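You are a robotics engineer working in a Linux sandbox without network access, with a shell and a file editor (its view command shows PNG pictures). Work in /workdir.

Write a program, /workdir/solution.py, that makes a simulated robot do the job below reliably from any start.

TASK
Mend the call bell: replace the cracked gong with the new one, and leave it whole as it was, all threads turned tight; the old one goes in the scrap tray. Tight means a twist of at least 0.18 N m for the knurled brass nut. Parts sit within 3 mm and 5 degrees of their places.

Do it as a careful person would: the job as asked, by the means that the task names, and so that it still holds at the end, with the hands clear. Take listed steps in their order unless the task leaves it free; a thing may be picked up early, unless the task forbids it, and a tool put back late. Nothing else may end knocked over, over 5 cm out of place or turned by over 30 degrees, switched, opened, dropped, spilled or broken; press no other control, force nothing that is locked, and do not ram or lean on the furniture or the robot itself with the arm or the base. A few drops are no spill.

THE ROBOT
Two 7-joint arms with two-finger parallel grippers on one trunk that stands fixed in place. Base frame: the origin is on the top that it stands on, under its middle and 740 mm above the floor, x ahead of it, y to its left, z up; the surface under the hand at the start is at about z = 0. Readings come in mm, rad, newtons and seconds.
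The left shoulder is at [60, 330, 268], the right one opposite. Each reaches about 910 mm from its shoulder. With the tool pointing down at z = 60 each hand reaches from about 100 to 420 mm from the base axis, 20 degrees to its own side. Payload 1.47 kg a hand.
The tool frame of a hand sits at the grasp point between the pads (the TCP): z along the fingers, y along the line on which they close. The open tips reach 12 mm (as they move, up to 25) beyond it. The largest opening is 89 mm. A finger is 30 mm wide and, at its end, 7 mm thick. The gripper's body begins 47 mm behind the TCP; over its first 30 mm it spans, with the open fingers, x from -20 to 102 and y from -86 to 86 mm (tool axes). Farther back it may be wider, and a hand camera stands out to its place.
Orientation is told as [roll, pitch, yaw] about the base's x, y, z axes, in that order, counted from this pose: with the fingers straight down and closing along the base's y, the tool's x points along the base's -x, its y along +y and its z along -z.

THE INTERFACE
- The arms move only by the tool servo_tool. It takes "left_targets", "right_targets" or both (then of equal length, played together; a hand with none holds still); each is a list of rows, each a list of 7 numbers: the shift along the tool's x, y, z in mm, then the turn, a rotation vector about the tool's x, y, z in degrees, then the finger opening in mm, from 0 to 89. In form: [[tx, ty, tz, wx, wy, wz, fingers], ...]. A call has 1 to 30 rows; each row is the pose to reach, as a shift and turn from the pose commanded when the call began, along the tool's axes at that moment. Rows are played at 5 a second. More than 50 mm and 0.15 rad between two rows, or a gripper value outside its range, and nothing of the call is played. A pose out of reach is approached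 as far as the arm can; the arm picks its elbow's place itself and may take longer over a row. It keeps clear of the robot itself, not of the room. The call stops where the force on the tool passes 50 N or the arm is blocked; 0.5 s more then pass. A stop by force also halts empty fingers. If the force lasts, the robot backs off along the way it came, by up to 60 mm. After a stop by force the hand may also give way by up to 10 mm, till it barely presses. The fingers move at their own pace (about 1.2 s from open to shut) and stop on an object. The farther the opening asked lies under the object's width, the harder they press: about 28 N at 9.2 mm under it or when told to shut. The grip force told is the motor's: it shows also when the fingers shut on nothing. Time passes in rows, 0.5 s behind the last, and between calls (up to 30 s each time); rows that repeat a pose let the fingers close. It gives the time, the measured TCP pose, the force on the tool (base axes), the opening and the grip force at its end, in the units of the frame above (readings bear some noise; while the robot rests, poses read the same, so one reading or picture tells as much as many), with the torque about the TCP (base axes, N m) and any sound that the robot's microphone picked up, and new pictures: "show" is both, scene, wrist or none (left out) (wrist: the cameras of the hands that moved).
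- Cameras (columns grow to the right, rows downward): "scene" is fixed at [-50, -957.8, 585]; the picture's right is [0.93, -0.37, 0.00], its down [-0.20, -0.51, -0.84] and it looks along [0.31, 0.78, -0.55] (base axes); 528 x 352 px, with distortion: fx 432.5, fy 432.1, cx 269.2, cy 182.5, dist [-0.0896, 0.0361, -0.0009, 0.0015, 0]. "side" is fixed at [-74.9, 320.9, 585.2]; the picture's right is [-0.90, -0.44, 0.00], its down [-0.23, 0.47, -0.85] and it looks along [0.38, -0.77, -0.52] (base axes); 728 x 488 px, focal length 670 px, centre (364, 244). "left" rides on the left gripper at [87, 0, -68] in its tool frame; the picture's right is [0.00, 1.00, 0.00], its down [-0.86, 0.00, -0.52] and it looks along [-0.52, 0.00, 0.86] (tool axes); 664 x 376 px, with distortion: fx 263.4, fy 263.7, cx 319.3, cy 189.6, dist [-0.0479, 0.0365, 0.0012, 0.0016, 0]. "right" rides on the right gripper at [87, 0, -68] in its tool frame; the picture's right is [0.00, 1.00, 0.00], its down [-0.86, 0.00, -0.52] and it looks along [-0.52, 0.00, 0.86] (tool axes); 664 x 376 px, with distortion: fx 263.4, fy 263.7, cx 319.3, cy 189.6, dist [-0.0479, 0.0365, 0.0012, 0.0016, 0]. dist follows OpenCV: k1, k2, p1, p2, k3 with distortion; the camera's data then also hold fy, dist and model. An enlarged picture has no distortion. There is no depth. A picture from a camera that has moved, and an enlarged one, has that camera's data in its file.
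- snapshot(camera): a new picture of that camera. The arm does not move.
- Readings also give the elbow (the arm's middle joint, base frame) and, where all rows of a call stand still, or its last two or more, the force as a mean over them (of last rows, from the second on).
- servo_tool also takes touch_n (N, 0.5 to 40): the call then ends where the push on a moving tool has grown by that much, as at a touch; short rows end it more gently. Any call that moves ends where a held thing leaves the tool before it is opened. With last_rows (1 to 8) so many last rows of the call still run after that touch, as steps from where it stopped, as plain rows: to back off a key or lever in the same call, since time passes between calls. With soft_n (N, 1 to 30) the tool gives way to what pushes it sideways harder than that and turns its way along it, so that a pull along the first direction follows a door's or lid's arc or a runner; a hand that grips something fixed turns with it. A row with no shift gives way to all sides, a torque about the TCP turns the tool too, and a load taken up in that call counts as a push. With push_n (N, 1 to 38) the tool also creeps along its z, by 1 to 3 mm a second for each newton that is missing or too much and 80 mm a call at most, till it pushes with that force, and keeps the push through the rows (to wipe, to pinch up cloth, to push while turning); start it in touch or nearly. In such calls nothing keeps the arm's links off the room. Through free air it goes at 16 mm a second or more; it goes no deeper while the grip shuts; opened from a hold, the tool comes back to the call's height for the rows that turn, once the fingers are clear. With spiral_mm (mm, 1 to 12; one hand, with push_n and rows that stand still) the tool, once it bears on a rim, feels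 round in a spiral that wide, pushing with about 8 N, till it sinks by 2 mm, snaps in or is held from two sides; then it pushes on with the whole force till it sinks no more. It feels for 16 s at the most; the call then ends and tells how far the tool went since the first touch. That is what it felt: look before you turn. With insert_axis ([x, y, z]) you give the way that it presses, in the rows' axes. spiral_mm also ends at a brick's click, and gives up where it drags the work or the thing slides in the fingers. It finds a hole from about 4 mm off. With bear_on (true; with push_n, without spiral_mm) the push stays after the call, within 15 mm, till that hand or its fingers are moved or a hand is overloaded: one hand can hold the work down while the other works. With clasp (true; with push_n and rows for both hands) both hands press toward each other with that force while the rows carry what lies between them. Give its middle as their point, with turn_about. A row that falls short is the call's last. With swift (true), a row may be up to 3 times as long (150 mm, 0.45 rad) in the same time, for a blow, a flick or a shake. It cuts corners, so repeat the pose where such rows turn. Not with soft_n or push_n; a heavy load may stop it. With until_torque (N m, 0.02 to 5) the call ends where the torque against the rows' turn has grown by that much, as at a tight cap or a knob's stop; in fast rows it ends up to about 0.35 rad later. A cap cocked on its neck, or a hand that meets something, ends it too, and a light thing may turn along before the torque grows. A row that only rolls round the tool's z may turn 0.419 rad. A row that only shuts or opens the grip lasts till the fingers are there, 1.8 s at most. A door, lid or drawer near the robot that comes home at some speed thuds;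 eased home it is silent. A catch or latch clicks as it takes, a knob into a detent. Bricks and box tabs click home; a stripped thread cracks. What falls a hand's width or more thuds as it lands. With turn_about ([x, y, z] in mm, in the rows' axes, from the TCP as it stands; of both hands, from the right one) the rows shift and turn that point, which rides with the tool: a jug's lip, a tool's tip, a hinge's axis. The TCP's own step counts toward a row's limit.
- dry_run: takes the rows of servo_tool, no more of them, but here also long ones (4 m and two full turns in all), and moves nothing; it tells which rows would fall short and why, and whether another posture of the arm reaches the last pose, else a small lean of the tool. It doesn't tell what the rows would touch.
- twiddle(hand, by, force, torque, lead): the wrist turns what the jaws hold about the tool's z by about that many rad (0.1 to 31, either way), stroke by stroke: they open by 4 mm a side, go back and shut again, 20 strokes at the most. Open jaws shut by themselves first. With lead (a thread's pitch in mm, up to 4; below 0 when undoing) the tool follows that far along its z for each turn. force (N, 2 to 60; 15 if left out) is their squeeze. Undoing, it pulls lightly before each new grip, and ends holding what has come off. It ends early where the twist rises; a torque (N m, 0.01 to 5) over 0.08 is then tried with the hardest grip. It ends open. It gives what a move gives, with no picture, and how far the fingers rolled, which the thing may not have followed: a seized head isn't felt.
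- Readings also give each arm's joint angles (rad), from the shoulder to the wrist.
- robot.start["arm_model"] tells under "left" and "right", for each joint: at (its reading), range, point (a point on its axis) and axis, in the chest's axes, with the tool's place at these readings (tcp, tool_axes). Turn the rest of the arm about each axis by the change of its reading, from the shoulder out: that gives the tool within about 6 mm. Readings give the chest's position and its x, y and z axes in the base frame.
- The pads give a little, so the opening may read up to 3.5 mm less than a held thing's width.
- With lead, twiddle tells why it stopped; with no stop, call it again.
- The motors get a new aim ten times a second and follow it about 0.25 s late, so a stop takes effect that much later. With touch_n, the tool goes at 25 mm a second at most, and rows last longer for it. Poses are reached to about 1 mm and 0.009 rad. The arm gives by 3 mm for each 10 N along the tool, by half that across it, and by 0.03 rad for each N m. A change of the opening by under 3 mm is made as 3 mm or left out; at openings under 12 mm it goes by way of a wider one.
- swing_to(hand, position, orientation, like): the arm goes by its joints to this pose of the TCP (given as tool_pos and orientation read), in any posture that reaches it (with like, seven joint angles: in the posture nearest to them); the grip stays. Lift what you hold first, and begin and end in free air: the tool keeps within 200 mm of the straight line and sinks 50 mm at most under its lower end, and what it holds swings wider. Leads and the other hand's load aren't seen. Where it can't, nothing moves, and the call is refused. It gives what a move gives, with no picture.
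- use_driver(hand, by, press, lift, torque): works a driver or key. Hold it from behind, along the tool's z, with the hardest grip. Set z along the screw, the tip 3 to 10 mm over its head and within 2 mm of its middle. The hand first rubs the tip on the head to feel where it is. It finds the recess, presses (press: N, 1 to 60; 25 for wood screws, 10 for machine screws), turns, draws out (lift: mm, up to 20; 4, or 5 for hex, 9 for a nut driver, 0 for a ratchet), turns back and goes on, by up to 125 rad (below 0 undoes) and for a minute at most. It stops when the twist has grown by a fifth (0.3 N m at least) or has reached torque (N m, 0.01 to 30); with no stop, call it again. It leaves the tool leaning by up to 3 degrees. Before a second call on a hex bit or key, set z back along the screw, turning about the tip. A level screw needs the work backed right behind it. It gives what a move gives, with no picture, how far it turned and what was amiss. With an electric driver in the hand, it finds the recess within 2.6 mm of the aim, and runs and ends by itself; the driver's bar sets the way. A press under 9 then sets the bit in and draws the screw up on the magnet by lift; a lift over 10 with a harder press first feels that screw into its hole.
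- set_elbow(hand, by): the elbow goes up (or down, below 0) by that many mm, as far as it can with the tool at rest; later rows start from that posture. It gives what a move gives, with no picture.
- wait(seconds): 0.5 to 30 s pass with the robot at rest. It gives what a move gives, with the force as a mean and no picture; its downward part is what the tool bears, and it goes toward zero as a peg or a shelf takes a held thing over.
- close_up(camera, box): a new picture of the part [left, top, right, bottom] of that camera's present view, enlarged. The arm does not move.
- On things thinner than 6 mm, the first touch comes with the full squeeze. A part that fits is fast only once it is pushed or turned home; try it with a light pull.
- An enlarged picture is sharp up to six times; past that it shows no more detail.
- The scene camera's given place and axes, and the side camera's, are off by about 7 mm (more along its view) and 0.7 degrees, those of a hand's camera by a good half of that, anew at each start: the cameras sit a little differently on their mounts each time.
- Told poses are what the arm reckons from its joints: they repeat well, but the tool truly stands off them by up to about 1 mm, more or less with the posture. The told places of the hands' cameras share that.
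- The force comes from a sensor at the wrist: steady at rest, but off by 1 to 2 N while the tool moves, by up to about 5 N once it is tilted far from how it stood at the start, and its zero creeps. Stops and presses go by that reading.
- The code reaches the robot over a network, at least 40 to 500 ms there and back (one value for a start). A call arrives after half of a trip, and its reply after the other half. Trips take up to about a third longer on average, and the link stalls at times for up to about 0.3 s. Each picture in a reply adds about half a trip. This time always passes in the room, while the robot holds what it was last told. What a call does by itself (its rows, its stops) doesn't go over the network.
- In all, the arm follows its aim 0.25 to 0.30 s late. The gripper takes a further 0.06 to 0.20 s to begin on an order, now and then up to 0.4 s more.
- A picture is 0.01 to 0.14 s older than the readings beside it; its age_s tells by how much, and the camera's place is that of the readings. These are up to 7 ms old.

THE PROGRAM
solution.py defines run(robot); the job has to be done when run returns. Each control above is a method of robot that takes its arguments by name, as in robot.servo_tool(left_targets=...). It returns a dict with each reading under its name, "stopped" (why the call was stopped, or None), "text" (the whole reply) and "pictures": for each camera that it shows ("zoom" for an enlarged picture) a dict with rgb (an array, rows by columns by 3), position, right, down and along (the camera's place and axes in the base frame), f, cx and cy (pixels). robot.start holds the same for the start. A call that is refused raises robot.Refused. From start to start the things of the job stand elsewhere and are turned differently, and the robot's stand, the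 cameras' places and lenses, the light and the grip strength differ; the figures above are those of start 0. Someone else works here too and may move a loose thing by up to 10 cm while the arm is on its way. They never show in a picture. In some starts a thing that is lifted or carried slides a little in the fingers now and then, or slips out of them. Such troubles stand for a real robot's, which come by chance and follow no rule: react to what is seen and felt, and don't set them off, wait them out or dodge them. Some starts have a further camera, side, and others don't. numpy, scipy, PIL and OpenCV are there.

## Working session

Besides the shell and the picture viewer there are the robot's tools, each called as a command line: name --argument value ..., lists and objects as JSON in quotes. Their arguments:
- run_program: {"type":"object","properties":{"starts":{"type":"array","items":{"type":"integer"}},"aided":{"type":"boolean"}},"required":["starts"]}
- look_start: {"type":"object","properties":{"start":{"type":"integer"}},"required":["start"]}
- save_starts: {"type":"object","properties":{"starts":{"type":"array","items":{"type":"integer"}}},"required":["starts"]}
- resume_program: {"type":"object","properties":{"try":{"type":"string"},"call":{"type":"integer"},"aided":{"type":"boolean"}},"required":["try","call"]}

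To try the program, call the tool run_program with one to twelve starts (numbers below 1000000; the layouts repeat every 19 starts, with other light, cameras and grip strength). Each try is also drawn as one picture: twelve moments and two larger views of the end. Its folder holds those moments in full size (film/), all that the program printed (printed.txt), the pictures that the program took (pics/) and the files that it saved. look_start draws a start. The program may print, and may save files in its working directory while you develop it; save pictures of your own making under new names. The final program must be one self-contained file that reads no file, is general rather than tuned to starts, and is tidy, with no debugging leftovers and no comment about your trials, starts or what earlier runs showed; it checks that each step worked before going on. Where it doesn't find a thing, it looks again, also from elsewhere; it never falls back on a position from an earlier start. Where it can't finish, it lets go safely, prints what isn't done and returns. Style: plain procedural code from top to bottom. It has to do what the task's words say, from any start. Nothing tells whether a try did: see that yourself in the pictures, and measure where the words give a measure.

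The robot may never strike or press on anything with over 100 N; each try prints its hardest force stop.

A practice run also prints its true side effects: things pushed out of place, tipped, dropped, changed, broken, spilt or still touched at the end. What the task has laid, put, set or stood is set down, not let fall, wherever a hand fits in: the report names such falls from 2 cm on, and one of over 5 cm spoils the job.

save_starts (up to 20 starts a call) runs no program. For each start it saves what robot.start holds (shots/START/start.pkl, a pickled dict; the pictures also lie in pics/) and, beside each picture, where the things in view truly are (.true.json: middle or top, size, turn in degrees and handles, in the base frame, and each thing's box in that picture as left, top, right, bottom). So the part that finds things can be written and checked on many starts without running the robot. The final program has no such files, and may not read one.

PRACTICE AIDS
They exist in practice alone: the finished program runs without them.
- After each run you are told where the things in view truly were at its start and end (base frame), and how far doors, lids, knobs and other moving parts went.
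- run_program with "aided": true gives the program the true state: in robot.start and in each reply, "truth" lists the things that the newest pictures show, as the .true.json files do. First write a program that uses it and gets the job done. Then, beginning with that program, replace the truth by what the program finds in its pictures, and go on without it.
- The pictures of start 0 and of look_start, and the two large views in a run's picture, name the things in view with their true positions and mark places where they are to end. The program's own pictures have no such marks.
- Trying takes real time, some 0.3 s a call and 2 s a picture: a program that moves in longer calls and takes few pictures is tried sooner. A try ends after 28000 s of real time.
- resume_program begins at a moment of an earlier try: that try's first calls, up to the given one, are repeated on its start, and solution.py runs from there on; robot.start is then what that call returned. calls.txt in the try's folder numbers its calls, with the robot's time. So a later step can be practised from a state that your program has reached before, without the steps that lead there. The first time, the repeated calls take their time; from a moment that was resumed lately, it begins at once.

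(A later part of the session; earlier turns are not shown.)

```bash
cd /workdir && cat dev/m_motion.py
```

```text
"""Mend the call bell: exchange its cracked gong for the new one.

The arm on the bell's side (the worker) handles the parts. The other arm (the holder) presses
the base on the table while the cap is pulled and while the nut is loosened or tightened.

Lengths are in mm and angles in degrees. A pose is (x, y, z, azimuth, tilt): the azimuth is the
side on which the hand's camera stands, counted on as the wrist winds, and the tilt swings the
fingers from straight down toward that side. A part's pose is that of the middle of its
underside (its foot), with the azimuth and tilt of a hand that would stand square over it.
"""
import heapq

import cv2
import numpy as np
from scipy import ndimage
from scipy.optimize import least_squares
from scipy.spatial import cKDTree
from scipy.spatial.transform import Rotation

# Outlines of the round parts, as (radius, height over the foot).
SHAPES = {
    "base": [(47.8, 6.0), (47.8, 9.0)],
    "gong": [(28.8, 0.0), (28.8, 8.4), (28.4, 12.0), (27.3, 15.5), (25.6, 18.7), (23.2, 21.5),
             (20.4, 23.6), (17.2, 25.1), (12.0, 26.0)],
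    "collar": [(10.7, 0.0), (10.7, 9.0)],
    "nut": [(12.7, 0.0), (12.7, 10.0)],
    "cap": [(9.05, 0.0), (9.05, 10.3), (7.5, 12.5)],
    "gong bore": [(4.2, 26.0)],
    "collar bore": [(4.2, 9.0)],
    "nut bore": [(4.2, 10.0)],
    "cap bore": [(2.1, 0.0)],
    "post": [(38.0, 11.0), (26.0, 16.0), (14.0, 19.0), (7.0, 28.0), (7.0, 36.0), (7.0, 44.0),
             (4.0, 52.0), (4.0, 59.0), (4.0, 66.0), (2.0, 73.0), (2.0, 79.0)],
}
# seat: height of the foot in the whole bell; width: what the fingers read when they hold it.
PARTS = {
    "cap": dict(shape="cap", colour="cream", seat=70.8, width=18.0, height=12.5),
    "nut": dict(shape="nut", colour="brass", seat=56.0, width=25.3, height=10.0),
    "collar": dict(shape="collar", colour="red", seat=47.0, width=21.3, height=9.0),
    "cracked gong": dict(shape="gong", colour="dark", seat=21.0, width=57.7, height=26.0),
    "new gong": dict(shape="gong", colour="brass", seat=21.0, width=57.7, height=26.0),
}
REVERSIBLE = ("collar", "nut")
PLUNGER_TOP = 79.0
THREAD_START = 63.3
THREAD_PITCH = 1.25
TRAY_FLOOR = 4.0
FINGER_PLAY = 16.0
TRAVEL_Z = 130.0
CARRY_Z = 66.0
ROLL_LIMIT = 150
HOLD_TILT, HOLD_OPENING = 67.0, 66.0
TWIST_AIM, TWIST_LEAST = 0.275, 0.21

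UP = np.array([0.0, 0.0, 1.0])
NORMALS = np.array([(np.cos(a), np.sin(a)) for a in np.radians(np.arange(0, 360, 5))])


# ---------------------------------------------------------------- geometry and readings

def need(condition, trouble):
    if not condition:
        raise RuntimeError(trouble)


def wrap(degrees):
    return (degrees + 180.0) % 360.0 - 180.0


def heading(degrees):
    return np.array([np.cos(np.radians(degrees)), np.sin(np.radians(degrees))])


def bearing(vector):
    return np.degrees(np.arctan2(vector[1], vector[0]))


def apart(a, b):
    """Distance between two places, seen from above."""
    return np.hypot(a[0] - b[0], a[1] - b[1])


def raised(pose, height):
    return np.array([pose[0], pose[1], max(pose[2], height), pose[3], pose[4]])


def attitude(azimuth, tilt):
    """The tool's axes, as columns."""
    out = np.append(heading(azimuth), 0.0)
    cos, sin = heading(tilt)
    x, z = out * cos + UP * sin, out * sin - UP * cos
    return np.column_stack([x, np.cross(z, x), z])


def solid(shape, pose, spacing=8.0):
    """Points on the rings of a round part."""
    ring = heading(np.arange(0, 360, spacing)).T
    points = np.vstack([np.column_stack([radius * ring, np.full(len(ring), -height)])
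                        for radius, height in SHAPES[shape]])
    return pose[:3] + points @ attitude(*pose[3:]).T


def on_axis(pose, height):
    """The point on a part's axis at that height over its foot."""
    return pose[:3] - height * attitude(*pose[3:])[:, 2]


def upright(place, height):
    return np.array([place[0], place[1], height, 0.0, 0.0])


def tip_length(opening):
    """How far the finger tips reach beyond the TCP."""
    return np.interp(opening, [0, 18, 24, 40, 56, 62, 75, 89],
                     [24.8, 25.7, 25.7, 24.9, 22.5, 21.0, 17.8, 12.8])


def outward(hand):
    return 1 if hand == "left" else -1


def shoulder(job, hand):
    return np.array(job["arms"][hand]["point"][0][:2], float)


def arm_bearing(job, hand, place):
    return bearing(place[:2] - shoulder(job, hand))


def reading(job, hand, name):
    return np.array(job["now"][f"{hand}_{name}"], float)


def tool_axes(job, hand):
    turn = Rotation.from_euler("xyz", reading(job, hand, "orientation"))
    return turn.as_matrix() @ np.diag([-1.0, 1.0, -1.0])


def pose_of(job, hand):
    place, axes = reading(job, hand, "tool_pos"), tool_axes(job, hand)
    joints = np.degrees(reading(job, hand, "joint angles"))
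    wound = arm_bearing(job, hand, place) + (joints[4] + joints[6]) * outward(hand)
    azimuth = wound + wrap(bearing([-axes[1, 1], axes[0, 1]]) - wound)
    return np.array([*place, azimuth, bearing([-axes[2, 2], axes[2, 0]])])


# ---------------------------------------------------------------- moving the arms

def call(job, control, **arguments):
    """Use a control, keep its readings and notice when the held part is gone."""
    reply = getattr(job["robot"], control)(**arguments)
    job["now"].update(reply)
    job["snapped"] |= "snap" in reply["text"]
    held = job["held"]
    if held and ("left the tool" in (reply["stopped"] or "")
                 or reading(job, job["worker"], "gripper_width") < 3):
        job["held"] = None
        job["last seen"][held["name"]] = reading(job, job["worker"], "tool_pos")
        need(False, f"the {held['name']} slipped out of the fingers")
    return reply


def route(job, hand, poses, step=40.0, turn=7.0):
    """Closely spaced poses that lead through the given ones, in arcs round the shoulder."""
    centre = shoulder(job, hand)
    knots = [np.array([apart(pose, centre), arm_bearing(job, hand, pose), *pose[2:]])
             for pose in [pose_of(job, hand), *poses]]
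    way = []
    for a, b in zip(knots, knots[1:]):
        d = b - a
        length = np.linalg.norm([d[0], np.radians(d[1]) * max(a[0], b[0]), d[2]])
        count = int(max(length / step, np.hypot(d[3], d[4]) / turn)) + 1
        way += [np.array([*(centre + radius * heading(angle)), *rest])
                for radius, angle, *rest in np.linspace(a, b, count + 1)[1:]]
    return way


def rows_for(job, hand, way):
    place, axes = reading(job, hand, "tool_pos"), tool_axes(job, hand)
    rows, turn = [], np.zeros(3)
    for pose in way:
        short = Rotation.from_matrix(axes.T @ attitude(*pose[3:])).as_rotvec(degrees=True)
        past_half = np.linalg.norm(short - turn) > 180
        turn = short * (1 - 360 / np.linalg.norm(short)) if past_half else short
        rows.append([float(v) for v in (*((pose[:3] - place) @ axes), *turn, job["opening"][hand])])
    return {hand + "_targets": rows}


def in_reach(job, hand, poses):
    way = route(job, hand, poses, step=150.0, turn=30.0)
    return "every row is in reach" in job["robot"].dry_run(**rows_for(job, hand, way))["text"]


def move(job, hand, poses, opening=None, step=40.0, pause=0, **options):
    """Go through the poses; return why the move was stopped, if it was."""
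    if opening is not None:
        job["opening"][hand] = opening
    way = route(job, hand, poses, step)
    way += way[-1:] * pause
    for first in range(0, len(way), 30):
        reply = call(job, "servo_tool", **rows_for(job, hand, way[first:first + 30]), **options)
        if reply["stopped"]:
            return reply["stopped"]
    return None


def go(job, hand, poses, opening=None, **options):
    """A move that has to arrive."""
    need(not move(job, hand, poses, opening, **options), f"the {hand} hand met something")
    need(np.linalg.norm(reading(job, hand, "tool_pos") - poses[-1][:3]) < 6,
         f"the {hand} hand fell short of its aim")


def settle(job, hand, pose):
    for _ in range(3):
        place = reading(job, hand, "tool_pos")
        if apart(place, pose) < 0.6 and abs(place[2] - pose[2]) < 1:
            return
        go(job, hand, [pose], step=5, pause=1, touch_n=6)


def nudge(job, hand, shift=(0, 0, 0), roll=0.0, rows=1, pause=2, **options):
    """Shift (base axes) and roll the commanded pose; return why that was stopped, if it was."""
    last = np.array([*(shift @ tool_axes(job, hand)), 0, 0, roll])
    shares = [(row + 1) / rows for row in range(rows)] + [1.0] * pause
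    targets = [[*(share * last).tolist(), float(job["opening"][hand])] for share in shares]
    return call(job, "servo_tool", **{hand + "_targets": targets}, **options)["stopped"]


def feel_to(job, hand, height, step, force):
    """Go straight up or down to that height; return whether a touch ended the move."""
    rise = height - reading(job, hand, "tool_pos")[2]
    rows = min(int(abs(rise) / step) + 1, 29)
    return bool(nudge(job, hand, rise * UP, rows=rows, pause=1, touch_n=force))


def set_fingers(job, hand, opening):
    job["opening"][hand] = min(float(opening), 89.0)
    nudge(job, hand, pause=1)
    return float(reading(job, hand, "gripper_width"))


def tool_at(job, hand, joints):
    """The TCP and the tool's axes at these joint angles."""
    model = job["arms"][hand]
    turn, shift = np.eye(3), np.array(job["now"]["chest position"], float)
    for at, point, axis, angle in zip(model["at"], model["point"], model["axis"], joints):
        link = Rotation.from_rotvec(np.multiply(axis, angle - at)).as_matrix()
        shift = shift + turn @ (point - link @ point)
        turn = turn @ link
    return shift + turn @ model["tcp"], turn @ np.transpose(model["tool_axes"])


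def posture_for(job, hand, pose, like):
    """Joint angles near the given ones that reach the pose."""
    axes = attitude(*pose[3:])

    def misfit(joints):
        place, found = tool_at(job, hand, joints)
        twist = Rotation.from_matrix(axes.T @ found).as_rotvec()
        return np.concatenate([place - pose[:3], 300 * twist,
                               (joints - like) * [0.3, 0.3, 3, 0.3, 1, 0.3, 1]])

    low, high = np.transpose(job["arms"][hand]["range"])
    return least_squares(misfit, like, bounds=(low + 0.05, high - 0.05)).x


def swing(job, hand, joints):
    place, axes = tool_at(job, hand, joints)
    angles = Rotation.from_matrix(axes @ np.diag([-1.0, 1.0, -1.0])).as_euler("xyz")
    reply = call(job, "swing_to", hand=hand, position=place.tolist(), orientation=angles.tolist(),
                 like=[float(angle) for angle in joints])
    need(not reply["stopped"], f"the {hand} arm met something")


def rest_pose(job, hand, angle):
    return np.array([*(shoulder(job, hand) + 235 * heading(angle)), 340, angle, 0])


def make_room(job, place):
    """Turn the resting holder outward till the worker can get to that place."""
    hand = job["holder"]
    if job["way back"] or apart(pose_of(job, hand), place) > 215:
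        return
    angle = arm_bearing(job, hand, pose_of(job, hand))
    while apart(rest_pose(job, hand, angle), place) < 220:
        angle += 5 * outward(hand)
    go(job, hand, [rest_pose(job, hand, angle)])


def high_way(job, pose):
    return [raised(pose_of(job, job["worker"]), TRAVEL_Z), raised(pose, TRAVEL_Z), np.array(pose)]


def travel(job, pose, opening=None):
    """Take the worker to a pose, over all that is on the table; a part is carried low."""
    hand = job["worker"]
    make_room(job, pose)
    here, way = pose_of(job, hand), high_way(job, pose)
    if job["held"] and max(abs(here[4]), abs(pose[4])) < 10:
        berth = PARTS[job["held"]["name"]]["width"] / 2 + 25
        way = [raised(point, max(PLUNGER_TOP + 38 - max(apart(point, job["bell"]) - berth, 0), CARRY_Z))
               for point in [here, *route(job, hand, [pose], step=25.0, turn=6.5)]] + way[-1:]
    go(job, hand, way, opening, pause=2)
```

```bash
cd /workdir && cat dev/m_vision.py
```

```text
# ---------------------------------------------------------------- reading pictures

def remounted(view, mount):
    """The view with its camera shifted and turned by a correction of its mount."""
    return {**view, "place": view["place"] + view["axes"] @ mount[:3],
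            "axes": view["axes"] @ Rotation.from_rotvec(mount[3:], degrees=True).as_matrix()}


def view_of(picture, mount):
    """A picture without distortion, in logarithmic tones, with its camera."""
    image = picture["rgb"]
    focal, middle = picture["f"], np.array([picture["cx"], picture["cy"]])
    if picture.get("dist") is not None:
        lens = np.array([[focal, 0, middle[0]], [0, picture["fy"], middle[1]], [0, 0, 1]])
        plain = lens.copy()
        plain[1, 1] = focal
        maps = cv2.initUndistortRectifyMap(lens, np.array(picture["dist"], float), None, plain,
                                           image.shape[1::-1], cv2.CV_32FC1)
        image = cv2.remap(image, *maps, cv2.INTER_LINEAR, borderMode=cv2.BORDER_REPLICATE)
    axes = np.column_stack([picture["right"], picture["down"], picture["along"]])
    view = {"tone": np.log(cv2.GaussianBlur(image.astype(np.float32), (0, 0), 1.0) + 12),
            "focal": focal, "middle": middle, "place": np.array(picture["position"]), "axes": axes}
    return remounted(view, mount)


def project(view, points):
    local = (points - view["place"]) @ view["axes"]
    return view["middle"] + view["focal"] * local[..., :2] / np.maximum(local[..., 2:], 1.0)


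def scale_at(view, point):
    """Pixels to the mm."""
    return view["focal"] / max((point[:3] - view["place"]) @ view["axes"][:, 2], 1.0)


def ray_through(view, pixel):
    ray = view["axes"] @ np.append((pixel - view["middle"]) / view["focal"], 1.0)
    return ray / np.linalg.norm(ray)


def shifted(view, point, pixels, normal):
    """Where a point gets to within a plane when its image shifts by so many pixels."""
    ray = ray_through(view, project(view, point) + pixels)
    return view["place"] + ray * ((point - view["place"]) @ normal) / (ray @ normal)


def sample(image, pixels, outside=0.0):
    return cv2.remap(image.astype(np.float32, copy=False), pixels.astype(np.float32), None,
                     cv2.INTER_LINEAR, borderValue=(outside,) * 3)


def outline(view, shape, pose):
    """The points of a part that form its outline, one for each of NORMALS."""
    points = solid(shape, pose, 3.0)
    return points[np.argmax(project(view, points) @ NORMALS.T, axis=0)]


def contrast(view, pixels):
    half = 0.75 * NORMALS[:, None]
    change = sample(view["tone"], pixels + half, np.nan) - sample(view["tone"], pixels - half, np.nan)
    return np.nan_to_num(np.linalg.norm(change, axis=2))


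def edge_votes(view, shape, pose, reach):
    """Shifts of an outline by up to reach mm, and how well it lies on edges (0 to 1) at each."""
    span = reach * scale_at(view, pose)
    steps = np.linspace(-span, span, min(2 * int(span / 1.5) + 3, 81))
    shifts = np.stack(np.meshgrid(steps, steps), axis=2).reshape(-1, 2)
    strength = contrast(view, project(view, outline(view, shape, pose))[:, None] + shifts)
    return shifts, np.sqrt(np.minimum(4 * strength, 1)).mean(axis=0)


def trace(view, shape, pose, reach, normal=UP, slack=0.03):
    """Fit a part's outline to the picture, moving its foot within a plane.

    share is how much of the outline was found, swell how much wider it is than it should be.
    """
    pose, scale = np.array(pose, float), scale_at(view, pose)
    shifts, votes = edge_votes(view, shape, pose, reach)
    pose[:3] = shifted(view, pose[:3], shifts[np.argmax(votes)], normal)
    terms, swell = np.column_stack([NORMALS, np.ones(len(NORMALS))]), 0.0
    for window in (0.8 + slack * SHAPES[shape][0][0], 0.8, 0.6):
        offsets = swell + np.linspace(-1, 1, 41) * max(window * scale, 2.5)
        points = outline(view, shape, pose) - pose[:3]
        pixels = project(view, pose[:3] + points)
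        strength = contrast(view, pixels[:, None] + offsets[:, None] * NORMALS[:, None])
        peak = strength.max(axis=1)
        crest = np.maximum(strength - 0.7 * peak[:, None], 0) + 1e-9
        gaps = crest @ offsets / crest.sum(axis=1)
        seen = (peak > 0.05) & (peak > 1.2 * strength[:, [0, -1]].max(axis=1))
        if seen.sum() < 12:
            return {"pose": pose, "share": 0.0, "swell": 0.0}
        fit = least_squares(lambda x: np.append((terms @ x - gaps)[seen], x[2]), np.zeros(3),
                            loss="soft_l1", f_scale=max(0.1 * scale, 0.3))
        pose[:3], swell = shifted(view, pose[:3], fit.x[:2], normal), fit.x[2]
    seen &= np.abs(terms @ fit.x - gaps) < max(0.5 * scale, 1.0)
    return {"pose": pose, "share": seen.mean(), "swell": swell / scale, "points": points[seen],
            "normals": NORMALS[seen], "edges": (pixels + gaps[:, None] * NORMALS)[seen]}


def colours(view):
    """Masks of the bare table and of the parts' colours, judged against the table's grey."""
    tone = view["tone"]
    smooth = cv2.GaussianBlur(tone, (0, 0), 1.2)
    slope = np.sqrt(sum(np.sum(part ** 2, axis=2) for part in np.gradient(smooth, axis=(0, 1))))
    regions, _ = ndimage.label(ndimage.binary_erosion(slope < 0.04))
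    lit = tone[..., 1] > np.percentile(tone[..., 1], 35)
    warmth = tone[..., 0] - tone[..., 2]
    tint = tone - np.median(tone[lit & (warmth <= np.percentile(warmth[lit], 70))], axis=0)
    red, green, blue = np.moveaxis(tint, 2, 0)
    table = np.zeros(red.shape, bool)
    for label in np.flatnonzero(np.bincount(regions.ravel())[1:] > 0.005 * red.size) + 1:
        region = regions == label
        if abs(np.median((red - blue)[region])) < 0.08 and np.median(green[region]) > -0.5:
            table |= region
    table = ndimage.binary_dilation(table, iterations=3)
    around = cv2.morphologyEx(green, cv2.MORPH_CLOSE, np.ones((151, 151), np.uint8))
    crimson = (red - green > 0.35) & (red - green > 2 * (green - blue))
    brass = (green - blue > 0.35) & (red - green > 0.05) & (red - green < 0.7 * (green - blue))
    glare = (tone[..., 0] > np.log(255)) & ~table & ~crimson
    return {"table": table, "red": crimson, "brass": brass | glare,
            "dark": (green < around - 0.3) & ~crimson & ~brass & ~table,
            "cream": (red - blue > 0.08) & (green - blue < 0.35) & (green > -0.4) & ~crimson & ~table}


def ground(centre, span, cell, height):
    """A square grid of points on a level."""
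    steps = np.arange(-span, span + cell / 2, cell)
    x, y = np.meshgrid(centre[0] + steps, centre[1] + steps)
    return np.stack([x, y, np.full(x.shape, height)], axis=2)


def spot(views, shape, colour, centre, span, heights=(7.0,), crowded=0.0):
    """Patches of a part's colour and size, as (score, point), the best first.

    crowded is what is left of the score when no bare table lies round the patch.
    """
    radius = SHAPES[shape][0][0]
    points = np.array([ground(centre, span, radius / 8, height) for height in heights])
    distance = np.linalg.norm(ground([0, 0], 16, 1.0, 0.0), axis=2) / 8
    disc, ring = distance <= 0.9, np.abs(distance - 1.25 - 5 / radius) <= 0.15
    score = np.zeros(points.shape[:3])
    for view in views:
        masks = colours(view)
        for level, pixels in zip(score, project(view, points)):
            inside, beyond, bare = (
                cv2.filter2D(sample(masks[mask], pixels), -1, kernel / kernel.sum()).clip(0, 1)
                for mask, kernel in ((colour, disc), (colour, ring), ("table", ring)))
            level += np.maximum(inside - beyond, 0) * np.maximum(np.sqrt(bare), crowded)
    peaks = (score == ndimage.maximum_filter(score, 17)) & (score > 0.2)
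    return sorted(zip(score[peaks], points[peaks]), key=lambda peak: -peak[0])


def spot_bell(views, centre, span):
    """The dark disc with brass over its middle on which the views agree best, or None."""
    found = []
    for source, view in enumerate(views):
        masks = colours(view)
        to_brass = ndimage.distance_transform_edt(~(masks["brass"] | masks["red"]))
        for score, point in spot([view], "base", "dark", centre, span)[:6]:
            nut = np.append(point[:2], 58.0)
            gap = sample(to_brass, project(view, nut)[None, None], 1e3)[0, 0] / scale_at(view, nut)
            found.append((score * (1.0 if gap < 15 else 0.3), point[:2], source))
    votes = [0.01 * own + sum(max([score ** 2 for score, other, source in found
                                   if source == index and apart(other, place) < 45], default=0)
                              for index in range(len(views)))
             for own, place, _ in found]
    return found[np.argmax(votes)][1] if max(votes, default=0) > 0.15 else None


def spot_tray(view, centre, span):
    """The corners of the red tray's rim, or None."""
    points = ground(centre, span, 1.5, 30.0)
    red = sample(colours(view)["red"], project(view, points)) > 0.5
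    blobs, count = ndimage.label(ndimage.binary_opening(red, iterations=2))
    for label in range(1, count + 1):
        box = cv2.minAreaRect(points[blobs == label][:, :2].astype(np.float32))
        filled = np.sum(blobs == label) * 1.5 ** 2 / max(box[1][0] * box[1][1], 1.0)
        if min(box[1]) > 105 and max(box[1]) < 165 and filled > 0.6:
            return cv2.boxPoints(box).astype(float)
    return None


def calibrate(views, bell):
    """The error of the hand camera's mount and the bell's place, from views all round it."""
    spread = np.array([3, 3, 4, 0.3, 0.3, 0.3])
    centres = [project(view, trace(view, "base", upright(bell, 0), 18, slack=0.06)["pose"][:3])
               for view in views]

    def centre_misfit(x):
        foot = np.append(x[6:], 0)
        return np.concatenate([x[:6] / spread] + [
            2 * (project(remounted(view, x[:6]), foot) - centre) / scale_at(view, foot)
            for view, centre in zip(views, centres)])

    def edge_misfit(x, traces):
        misfits = [x[:6] / spread]
        for view, height, seen in traces:
            foot = np.append(x[6:], height)
            gaps = project(remounted(view, x[:6]), foot + seen["points"]) - seen["edges"]
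            misfits.append(1.25 * np.sum(gaps * seen["normals"], axis=1) / scale_at(view, foot))
        return np.concatenate(misfits)

    fit = least_squares(centre_misfit, np.append(np.zeros(6), bell))
    for _ in range(3):
        mount, bell = fit.x[:6], fit.x[6:]
        traces = [(view, height, trace(remounted(view, mount), shape, upright(bell, height), 1.5))
                  for view in views for shape, height in (("base", 0.0), ("cap", 71.0))]
        traces = [entry for entry in traces if entry[2]["share"] > 0.4]
        need(len(traces) >= len(views), "the bell's outline is unclear")
        fit = least_squares(edge_misfit, fit.x, args=(traces,))
    print("CALIB", round(np.std(fit.fun[6:]) / 1.25, 2), np.round([e[2]["share"] for e in traces], 2))  # DEV
    need(np.std(fit.fun[6:]) < 0.9, "the views of the bell disagree")
    return fit.x[:6], fit.x[6:]


def match_lie(views, name, middle, lie, reach):
    """How well the views show a part with that (azimuth, tilt), and where its middle is then."""
    part = PARTS[name]
    score, across, origins = 0.0, [], []
    for view in views:
        axis = -attitude(*lie)[:, 2]
        facing = axis @ (view["place"] - middle) / np.linalg.norm(view["place"] - middle)
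        pose = np.array([*(middle - axis * part["height"] / 2), *lie])
        if name in REVERSIBLE and facing < 0:
            pose = np.array([*on_axis(pose, part["height"]), lie[0], lie[1] + 180])
        shifts, votes = edge_votes(view, part["shape"], pose, reach)
        if facing < -0.3 or (facing > 0.3 and name != "cap"):
            votes = votes + 0.4 * (edge_votes(view, part["shape"] + " bore", pose, reach)[1] - 0.6)
        ray = ray_through(view, project(view, middle) + shifts[np.argmax(votes)])
        score += votes.max() / len(views)
        across.append(np.eye(3) - np.outer(ray, ray))
        origins.append(across[-1] @ view["place"])
    return score, np.linalg.lstsq(np.vstack(across), np.concatenate(origins), rcond=None)[0], lie


def fit_lie(views, name, middle):
    """The pose of a part that may lie any way up near that point, or None if it is not there."""
    part = PARTS[name]
    lies = [(azimuth, tilt) for tilt in range(0, 91 if name in REVERSIBLE else 181, 15)
            for azimuth in np.linspace(0, 360, int(24 * heading(tilt)[1]) + 1, endpoint=False)]
    for reach, change in ((8, 7.0), (3, 3.5), (2, 2.0), (2, 0.0)):
        score, middle, lie = max((match_lie(views, name, middle, lie, reach) for lie in lies),
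                                 key=lambda match: match[0])
        downs = [attitude(*lie) @ [np.radians(change) * a, np.radians(change) * b, 1]
                 for a in (-1, 0, 1) for b in (-1, 0, 1)]
        lies = [(bearing(down), bearing([-down[2], np.hypot(*down[:2])])) for down in downs]
    pose = np.array([*(middle + attitude(*lie)[:, 2] * part["height"] / 2), *lie])
    traces = [trace(view, part["shape"], pose, 2) for view in views]
    print("LIE", name, round(score, 2), pose.round(1), np.round([(t["share"], t["swell"]) for t in traces], 2).tolist())  # DEV
    if sum(seen["share"] > 0.6 and abs(seen["swell"]) < 0.6 for seen in traces) < 2:
        return None
    if abs(wrap(4 * pose[4])) < 4 * 7:
        pose[4] = 90 * round(pose[4] / 90)
        pose[:3] += middle - on_axis(pose, part["height"] / 2)
    return pose
```

```bash
cd /workdir && sed -n 1,400p dev/m_job.py
```

```text
# ---------------------------------------------------------------- room for the hands

def hand_points(opening, spacing=13.0):
    """Points that fill the fingers, the gripper, its camera and the wrist (tool axes)."""
    half, tip = opening / 2, tip_length(opening)
    boxes = [(-15, 15, half, half + 7, tip - 16, tip), (-15, 15, half, half + 14, tip - 45, tip - 16),
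             (-15, 15, half, half + 42, -70, tip - 48), (-22, 22, 0, 50, -85, -47),
             (-37, 37, 0, 50, -150, -88), (-58, -30, 0, 20, -130, -87), (40, 102, 0, 14, -92, -55),
             (-45, 45, 0, 45, -290, -160)]
    points = np.vstack([
        np.stack(np.meshgrid(*[np.linspace(low, high, int((high - low) / spacing) + 2)
                               for low, high in np.reshape(box, (3, 2))]), axis=3).reshape(-1, 3)
        for box in boxes])
    return np.vstack([points, points * [1, -1, 1]])


def in_tray(job, places, margin):
    """Whether the places lie within the tray's rim, by that margin."""
    sides = np.diff(job["tray"][:3], axis=0)
    lengths = np.linalg.norm(sides, axis=1)
    offsets = np.abs((places[..., :2] - job["tray"].mean(axis=0)) @ sides.T) / lengths
    return np.all(offsets < lengths / 2 - margin, axis=-1)


def map_clutter(job, views):
    """Points for all that is neither bare table nor part of the job; the wider, the higher."""
    points = ground(job["bell"], 480, 5.0, 0.0)
    bare = np.any([sample(colours(view)["table"], project(view, points)) > 0.5 for view in views], axis=0)
    bare |= np.linalg.norm(points[..., :2] - job["bell"], axis=2) < 62
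    bare |= np.linalg.norm(points - job["loose"]["new gong"][:3], axis=2) < 42
    bare |= in_tray(job, points, -15)
    depth = 5.0 * ndimage.distance_transform_edt(~bare)
    return np.vstack([points[~bare & (5 + 1.5 * depth >= z) & (1.5 * depth < z + 60)] + z * UP
                      for z in range(2, 260, 10)])


def obstacles(job, loose, extra=()):
    """A search tree of the clutter, the tray, the loose parts named and further points."""
    rim = np.linspace(job["tray"], np.roll(job["tray"], 1, axis=0), 30).reshape(-1, 2)
    points = [job["clutter"], *extra]
    points += [np.column_stack([rim, np.full(len(rim), z)]) for z in (2, 10, 20, 30)]
    points += [solid(PARTS[name]["shape"], job["loose"][name]) for name in loose]
    return cKDTree(np.vstack(points))


def bell_points(job):
    shapes = [("base", 0), ("post", 0)] + [(PARTS[name]["shape"], z) for name, z in job["post"].items()]
    return np.vstack([solid(shape, upright(job["bell"], z)) for shape, z in shapes])


def clearance(tree, points, pose):
    placed = pose[:3] + points @ attitude(*pose[3:]).T
    return min(tree.query(placed, distance_upper_bound=30)[0].min(), 30)


def setback(job, pose):
    """A cost for each earlier try near this pose that did not work."""
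    return 25 * sum(np.all(np.abs(pose - tried) < [12, 12, 12, 14, 6]) for tried in job["tried"])


def best_pose(job, options, tree, points, wish, least):
    """The reachable one of (cost, pose) with the lowest cost; too little room adds to that."""
    hand = job["worker"]
    queue = [(cost + setback(job, pose), index, False) for index, (cost, pose) in enumerate(options)]
    heapq.heapify(queue)
    asked = 0
    while queue and asked < 60:
        cost, index, roomy = heapq.heappop(queue)
        pose = options[index][1]
        if roomy:
            make_room(job, pose)
            if in_reach(job, hand, high_way(job, pose)):
                print("CHOSE", round(cost, 1), pose.round(1), round(clearance(tree, points, pose), 1))  # DEV
                return pose
            asked += 1
            continue
        angle, fingers = arm_bearing(job, hand, pose), attitude(*pose[3:])[:2, 2]
        cramped = apart(pose[:2] - 250 * fingers, shoulder(job, hand)) < 212
        wrist_straight = fingers @ heading(angle) > 0.43
        if not cramped and not wrist_straight and abs(pose[3] - angle) < ROLL_LIMIT + 10:
            room = clearance(tree, points, pose)
            if room > least:
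                heapq.heappush(queue, (cost + max(wish - room, 0) + 12 / room, index, True))
    need(False, "the hand finds no room within reach")


def azimuths_at(job, place, spacing=15):
    """The azimuths that the worker's wrist allows over a place."""
    return arm_bearing(job, job["worker"], place) + np.arange(-ROLL_LIMIT, ROLL_LIMIT + 1, spacing)


# ---------------------------------------------------------------- looking for things

def wide_view(job):
    hand = job["worker"]
    return view_of(job["robot"].snapshot(camera=hand)["pictures"][hand], job["mount"])


def close_view(job, point, radius):
    """An enlarged view from the worker's camera of all within that radius of a point."""
    hand, start = job["worker"], {"now": job["robot"].start}
    view = view_of(start["now"]["pictures"][hand], job["mount"])
    in_tool = (point - reading(job, hand, "tool_pos")) @ tool_axes(job, hand)
    as_at_start = reading(start, hand, "tool_pos") + tool_axes(start, hand) @ in_tool
    size = np.array(view["tone"].shape[1::-1])
    half = np.clip(radius * scale_at(view, as_at_start), 32, size[1] / 2)
    middle = np.clip(project(view, as_at_start), half, size - half)
    box = [int(v) for v in (*(middle - half), *(middle + half))]
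    return view_of(job["robot"].close_up(camera=hand, box=box)["pictures"]["zoom"], job["mount"])


def lookouts(job, place):
    """Take the worker's camera to high places on several sides of a place, one after another."""
    hand = job["worker"]
    centre = shoulder(job, hand)
    angle = np.clip(arm_bearing(job, hand, place) * outward(hand), -55, 100) * outward(hand)
    over = centre + np.clip(apart(place, centre), 215, 330) * heading(angle)
    side = 1 if pose_of(job, hand)[3] > angle else -1
    for height, roll, tilt in ((280, 110 * side, 0), (320, 0, 25), (280, -110 * side, 0)):
        travel(job, [*over, height, angle + roll, tilt], 89)
        yield


def find_bell(job):
    """Find the bell with all cameras, draw the arms in and give each its role."""
    robot = job["robot"]
    views = [view_of(picture, job["mount"]) for picture in robot.start["pictures"].values()]
    for angle in (None, 10, 60):
        for hand in ("left", "right"):
            pose = pose_of(job, hand)
            rest = rest_pose(job, hand, angle * outward(hand) if angle else arm_bearing(job, hand, pose))
            go(job, hand, [raised(pose, rest[2]), rest + [0, 0, 0, 0, 20]], 89, pause=1)
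            views.append(view_of(robot.snapshot(camera=hand)["pictures"][hand], job["mount"]))
            go(job, hand, [rest], HOLD_OPENING)
        job["bell"] = spot_bell(views, [300, 0], 750)
        if job["bell"] is not None:
            job["worker"], job["holder"] = ("right", "left") if job["bell"][1] < 0 else ("left", "right")
            return
    need(False, "the bell is not in sight")


def respot_bell(job, view):
    """Find the bell anew in a wide view, or else from the lookouts."""
    place = spot_bell([view], job["bell"], 170)
    if place is None:
        place = spot_bell([wide_view(job) for _ in lookouts(job, job["bell"])], job["bell"], 300)
    need(place is not None, "the bell is not in sight")
    job["bell"] = place


def check_bell(job, share):
    """Measure the bell's place from where the worker is; return whether it was seen there."""
    view = close_view(job, np.append(job["bell"], 30.0), 68)
    seen = trace(view, "base", upright(job["bell"], 0), 9)
    print("BELL", seen["pose"][:2].round(2), round(seen["share"], 2), round(seen["swell"], 2))  # DEV
    if seen["share"] < share or abs(seen["swell"]) > 1:
        return False
    job["bell"] = seen["pose"][:2]
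    return True


def hover_over_bell(job, azimuth, opening=None):
    for _ in range(3):
        travel(job, [*job["bell"], TRAVEL_Z, azimuth, 0], opening)
        if check_bell(job, 0.5):
            return
        respot_bell(job, wide_view(job))
    need(False, "the bell's outline is unclear")


def find_tray(job):
    for place in (job["tray"].mean(axis=0), job["bell"]):
        for _ in lookouts(job, place):
            corners = spot_tray(wide_view(job), place, 400)
            if corners is not None:
                job["tray"] = corners
                return
    need(False, "the scrap tray is not in sight")


def search_places(job, first):
    """A place, and then places all round the worker's shoulder."""
    hand = job["worker"]
    return [first] + [shoulder(job, hand) + 330 * heading(angle * outward(hand)) for angle in (0, -55, 70)]


def locate(job, name):
    """Search for a part, on the table and on the bell, and note how it lies."""
    part = PARTS[name]
    refuted = [pose for pose in job["loose"].values()]
    for place in search_places(job, job["last seen"].get(name, job["bell"])):
        views = [wide_view(job) for _ in lookouts(job, place)]
        patches = (spot(views, part["shape"], part["colour"], place, 480, crowded=0.4)
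                   + spot(views, part["shape"], part["colour"], job["bell"], 45 + part["width"],
                          np.arange(17.0, 90, 10), crowded=0.9))
        print("PATCHES", [(round(s, 2), p.round().tolist()) for s, p in sorted(patches, key=lambda p: -p[0])[:5]])  # DEV
        for _, point in sorted(patches, key=lambda patch: -patch[0])[:4]:
            if any(np.linalg.norm(point - other[:3]) < 14 for other in refuted):
                continue
            pose = fit_lie([close_view(job, point, 70) for _ in lookouts(job, point)], name, point)
            if pose is None:
                refuted.append(point)
                continue
            floor = TRAY_FLOOR if in_tray(job, pose, 10) else 0.0
            gap = solid(part["shape"], pose)[:, 2].min() - floor
            if gap < 5 or (pose[4] % 90 == 0 and apart(pose, job["bell"]) > 50 and gap < 10):
                pose[2] -= gap
            if apart(pose, job["bell"]) < 4 and pose[4] < 15:
                job["post"][name] = pose[2]
            else:
                job["loose"][name] = pose
            return
    need(False, f"the {name} is not in sight")


def see_loose(job, name, reach):
    """Measure a loose part's place anew; forget it, and return False, if it is not there."""
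    part, pose = PARTS[name], job["loose"].pop(name)
    view = close_view(job, on_axis(pose, part["height"] / 2), part["width"] / 2 + reach + 10)
    seen = trace(view, part["shape"], pose, reach)
    print("SEEN", name, seen["pose"].round(2), round(seen["share"], 2), round(seen["swell"], 2))  # DEV
    job["last seen"][name] = pose
    if seen["share"] > 0.55 and abs(seen["swell"]) < 0.9:
        job["loose"][name] = seen["pose"]
    return name in job["loose"]


def see_on_post(job, name):
    """Measure the top part's height on the post; forget it, and return False, if it is not there."""
    part, pose = PARTS[name], upright(job["bell"], job["post"].pop(name))
    view = close_view(job, on_axis(pose, part["height"] / 2), part["width"] / 2 + 16)
    facing = np.append(heading(pose_of(job, job["worker"])[3]), 0)
    seen = trace(view, part["shape"], pose, 6, normal=facing)
    print("POST", name, (seen["pose"] - upright(job["bell"], part["seat"]))[:3].round(2), round(seen["share"], 2), round(seen["swell"], 2))  # DEV
    job["last seen"][name] = pose
    if seen["share"] > 0.4 and abs(seen["swell"]) < 0.9 and apart(seen["pose"], pose) < 3:
        job["post"][name] = seen["pose"][2]
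    return name in job["post"]


def survey(job):
    """Calibrate the worker's camera on the bell, and map what stands round it."""
    wide, close = [], []
    job["mount"] = np.zeros(6)
    for _ in lookouts(job, job["bell"]):
        wide.append(wide_view(job))
        place = spot_bell(wide[-1:], job["bell"], 170)
        job["bell"] = job["bell"] if place is None else place
        close.append(close_view(job, np.append(job["bell"], 25.0), 68))
    angle = arm_bearing(job, job["worker"], job["bell"])
    side = 1 if pose_of(job, job["worker"])[3] > angle else -1
    for roll in (120, 0, -120):
        travel(job, [*job["bell"], 140, angle + roll * side, 0])
        respot_bell(job, wide_view(job))
        close.append(close_view(job, np.append(job["bell"], 25.0), 68))
    job["mount"], job["bell"] = calibrate(close, job["bell"])
    wide = [remounted(view, job["mount"]) for view in wide]
    for place in search_places(job, job["bell"])[1:] + [None]:
        trays = [spot_tray(view, job["bell"], 480) for view in wide]
        trays = [corners for corners in trays if corners is not None]
        if trays:
            break
        need(place is not None, "the scrap tray is not in sight")
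        wide += [wide_view(job) for _ in lookouts(job, place)]
    job["tray"] = max(trays, key=lambda corners: cv2.contourArea(corners.astype(np.float32)))
    gongs = spot(wide, "gong", "brass", job["bell"], 450, heights=(10.0,))
    if gongs and gongs[0][0] > 1.2:
        job["loose"]["new gong"] = upright(gongs[0][1], 0)
    else:
        locate(job, "new gong")
    job["clutter"] = map_clutter(job, wide)
    print("SURVEY", job["mount"].round(2), job["bell"].round(2), job["loose"], [round(g[0], 2) for g in gongs[:3]], job["tray"].mean(axis=0))  # DEV


# ---------------------------------------------------------------- holding the base down

def holding_pose(job, lane, back, height):
    """The holder lying toward the bell, its lower finger corners that far before the post."""
    corner = np.append(job["bell"] - back * heading(lane), height)
    tcp = corner + attitude(lane, HOLD_TILT) @ [15, 0, -tip_length(HOLD_OPENING)]
    return np.array([*tcp, lane, HOLD_TILT])


def lane_room(job, lane, loose):
    tree, points = obstacles(job, loose), hand_points(HOLD_OPENING, 9.0)
    return [min(clearance(tree, points, holding_pose(job, azimuth, back, height))
                for back, height in ((10, 11), (20, 11), (45, 35))) for azimuth in lane]


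def choose_lane(job, loose):
    """Choose the way along which the holder comes to the bell; return the room that it has."""
    holder, skews = job["holder"], np.arange(18, 55, 3)
    lanes = arm_bearing(job, holder, job["bell"]) - skews * outward(holder)
    rooms = lane_room(job, lanes, loose)
    costs = [setback(job, holding_pose(job, lane, 0, 0)) / 5 for lane in lanes]
    best = np.argmax(np.minimum(rooms, 14) - 0.05 * np.abs(skews - 27) - costs)
    angle = arm_bearing(job, job["worker"], job["bell"])
    job["lane"] = lanes[best]
    job["azimuth"] = angle + np.clip(wrap(lanes[best] - angle), -ROLL_LIMIT, ROLL_LIMIT)
    print("LANE", np.round(rooms, 1).tolist(), skews[best], round(job["lane"]), round(job["azimuth"]))  # DEV
    return rooms[best]


def step_aside(job):
    travel(job, [*(job["bell"] + 60 * heading(job["lane"])), 200, job["azimuth"], 0])


def hold_base(job, back, force):
    """Press the base on the table with the holder's fingers, one on each side of the gong."""
    hand = job["holder"]
    if job["way back"]:
        return
    choose_lane(job, job["loose"])
    hover_over_bell(job, job["azimuth"], 80)
    step_aside(job)
    lane = job["lane"]
    job["tried"].append(holding_pose(job, lane, 0, 0))
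    pan = -outward(hand) * np.radians(arm_bearing(job, hand, job["bell"]))
    low = posture_for(job, hand, holding_pose(job, lane, 60, 100),
                      np.array([pan, 0.3, 0, 2.2, 2.4, 0.7, -2.6]))
    # The wrist is turned over by its joints, high up: a straight move would swing the elbow out.
    for joints in ([low[0], -0.6, 0, 2.8, 0, 0.3, 0], [low[0], -0.6, 0, 2.8, low[4], 0.3, low[6]], low):
        job["way back"].append(reading(job, hand, "joint angles"))
        swing(job, hand, joints)
    need(check_bell(job, 0.35), "the bell has moved")
    go(job, hand, [holding_pose(job, lane, 50, 55)], HOLD_OPENING, step=15)
    go(job, hand, [holding_pose(job, lane, 45, 35), holding_pose(job, lane, back, 22)],
       step=5, pause=2, touch_n=6)
    idle = reading(job, hand, "force")
    target = holding_pose(job, lane, back, 4)
    touched = move(job, hand, [target], step=1.5, touch_n=3)
    need(touched and pose_of(job, hand)[2] - target[2] < 13, "the holding hand missed the base")
    for _ in range(9):
        push = reading(job, hand, "force") - idle
        if abs(push[2] - force) < 1.5 and np.linalg.norm(push[:2]) < 3:
            break
        job["opening"][hand] = float(reading(job, hand, "gripper_width"))
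        nudge(job, hand, [*(0.2 * push[:2]), np.clip(0.6 * (push[2] - force), -5, 5)])
    need(reading(job, hand, "force")[2] - idle[2] > 0.6 * force, "the base is not held down")
    job["tried"].pop()


def release_base(job):
    hand = job["holder"]
    if not job["way back"]:
        return
    step_aside(job)
    pose = pose_of(job, hand)
    if pose[2] < 110:
        back = np.array([*-heading(pose[3]), 0, 0, 0])
        move(job, hand, [raised(pose, pose[2] + 25)], HOLD_OPENING + 6, step=5)
        move(job, hand, [raised(pose + 35 * back, 70), raised(pose + 45 * back, 122)], step=15)
    while job["way back"]:
        swing(job, hand, job["way back"][-1])
        job["way back"].pop()


# ---------------------------------------------------------------- taking and setting down

def grasp_pose(name, lie, azimuth, tilt=0.0, aside=0.0):
    """The hand with its pads on a part's straight wall and its tips just clear of what is below."""
    part = PARTS[name]
    point = on_axis(lie, 5.0)
    point[2] = max(solid(part["shape"], lie, 30.0)[:, 2].min(), point[2] - 9)
    along = np.clip(aside - 0.75 * tilt, -11, 11)
    point[2] += 2.2 + 0.8 * (15 + along * np.sign(tilt)) * abs(heading(tilt)[1])
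    return np.array([*(point - attitude(azimuth, tilt) @ [along, 0, tip_length(part["width"])]), azimuth, tilt])


def tilt_to_right(name, lie, azimuth, tilt):
    """The tilt of the hand that sets a part upright when it was taken at this azimuth and tilt."""
    righting = tilt - lie[4] * np.sign(heading(azimuth - lie[3])[0])
    return wrap(2 * righting) / 2 if name in (*REVERSIBLE, "cracked gong") else wrap(righting)


def note_held(job, name, lie):
    """Remember where the part is in the hand."""
    hand = job["worker"]
    pose = pose_of(job, hand)
    middle = (on_axis(lie, PARTS[name]["height"] / 2) - pose[:3]) @ tool_axes(job, hand) * [1, 0, 1]
    square = lie[4] == 0 and abs(pose[4]) < 3
    job["held"] = dict(name=name, middle=middle, square=square and abs(middle[0]) < 1.5,
                       tilt=0.0 if square else tilt_to_right(name, lie, *pose[3:]))
    job["loose"].pop(name, None)
    job["post"].pop(name, None)
    print("HELD", job["held"])  # DEV


def held_pose(job):
    hand, held = job["worker"], job["held"]
    pose = pose_of(job, hand) - [0, 0, 0, 0, held["tilt"]]
    pose[:3] += tool_axes(job, hand) @ held["middle"]
    return np.array([*on_axis(pose, -PARTS[held["name"]]["height"] / 2), *pose[3:]])


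def lift(job):
    """Lift the held part straight up, near the post till it is over the plunger."""
    hand, name = job["worker"], job["held"]["name"]
```

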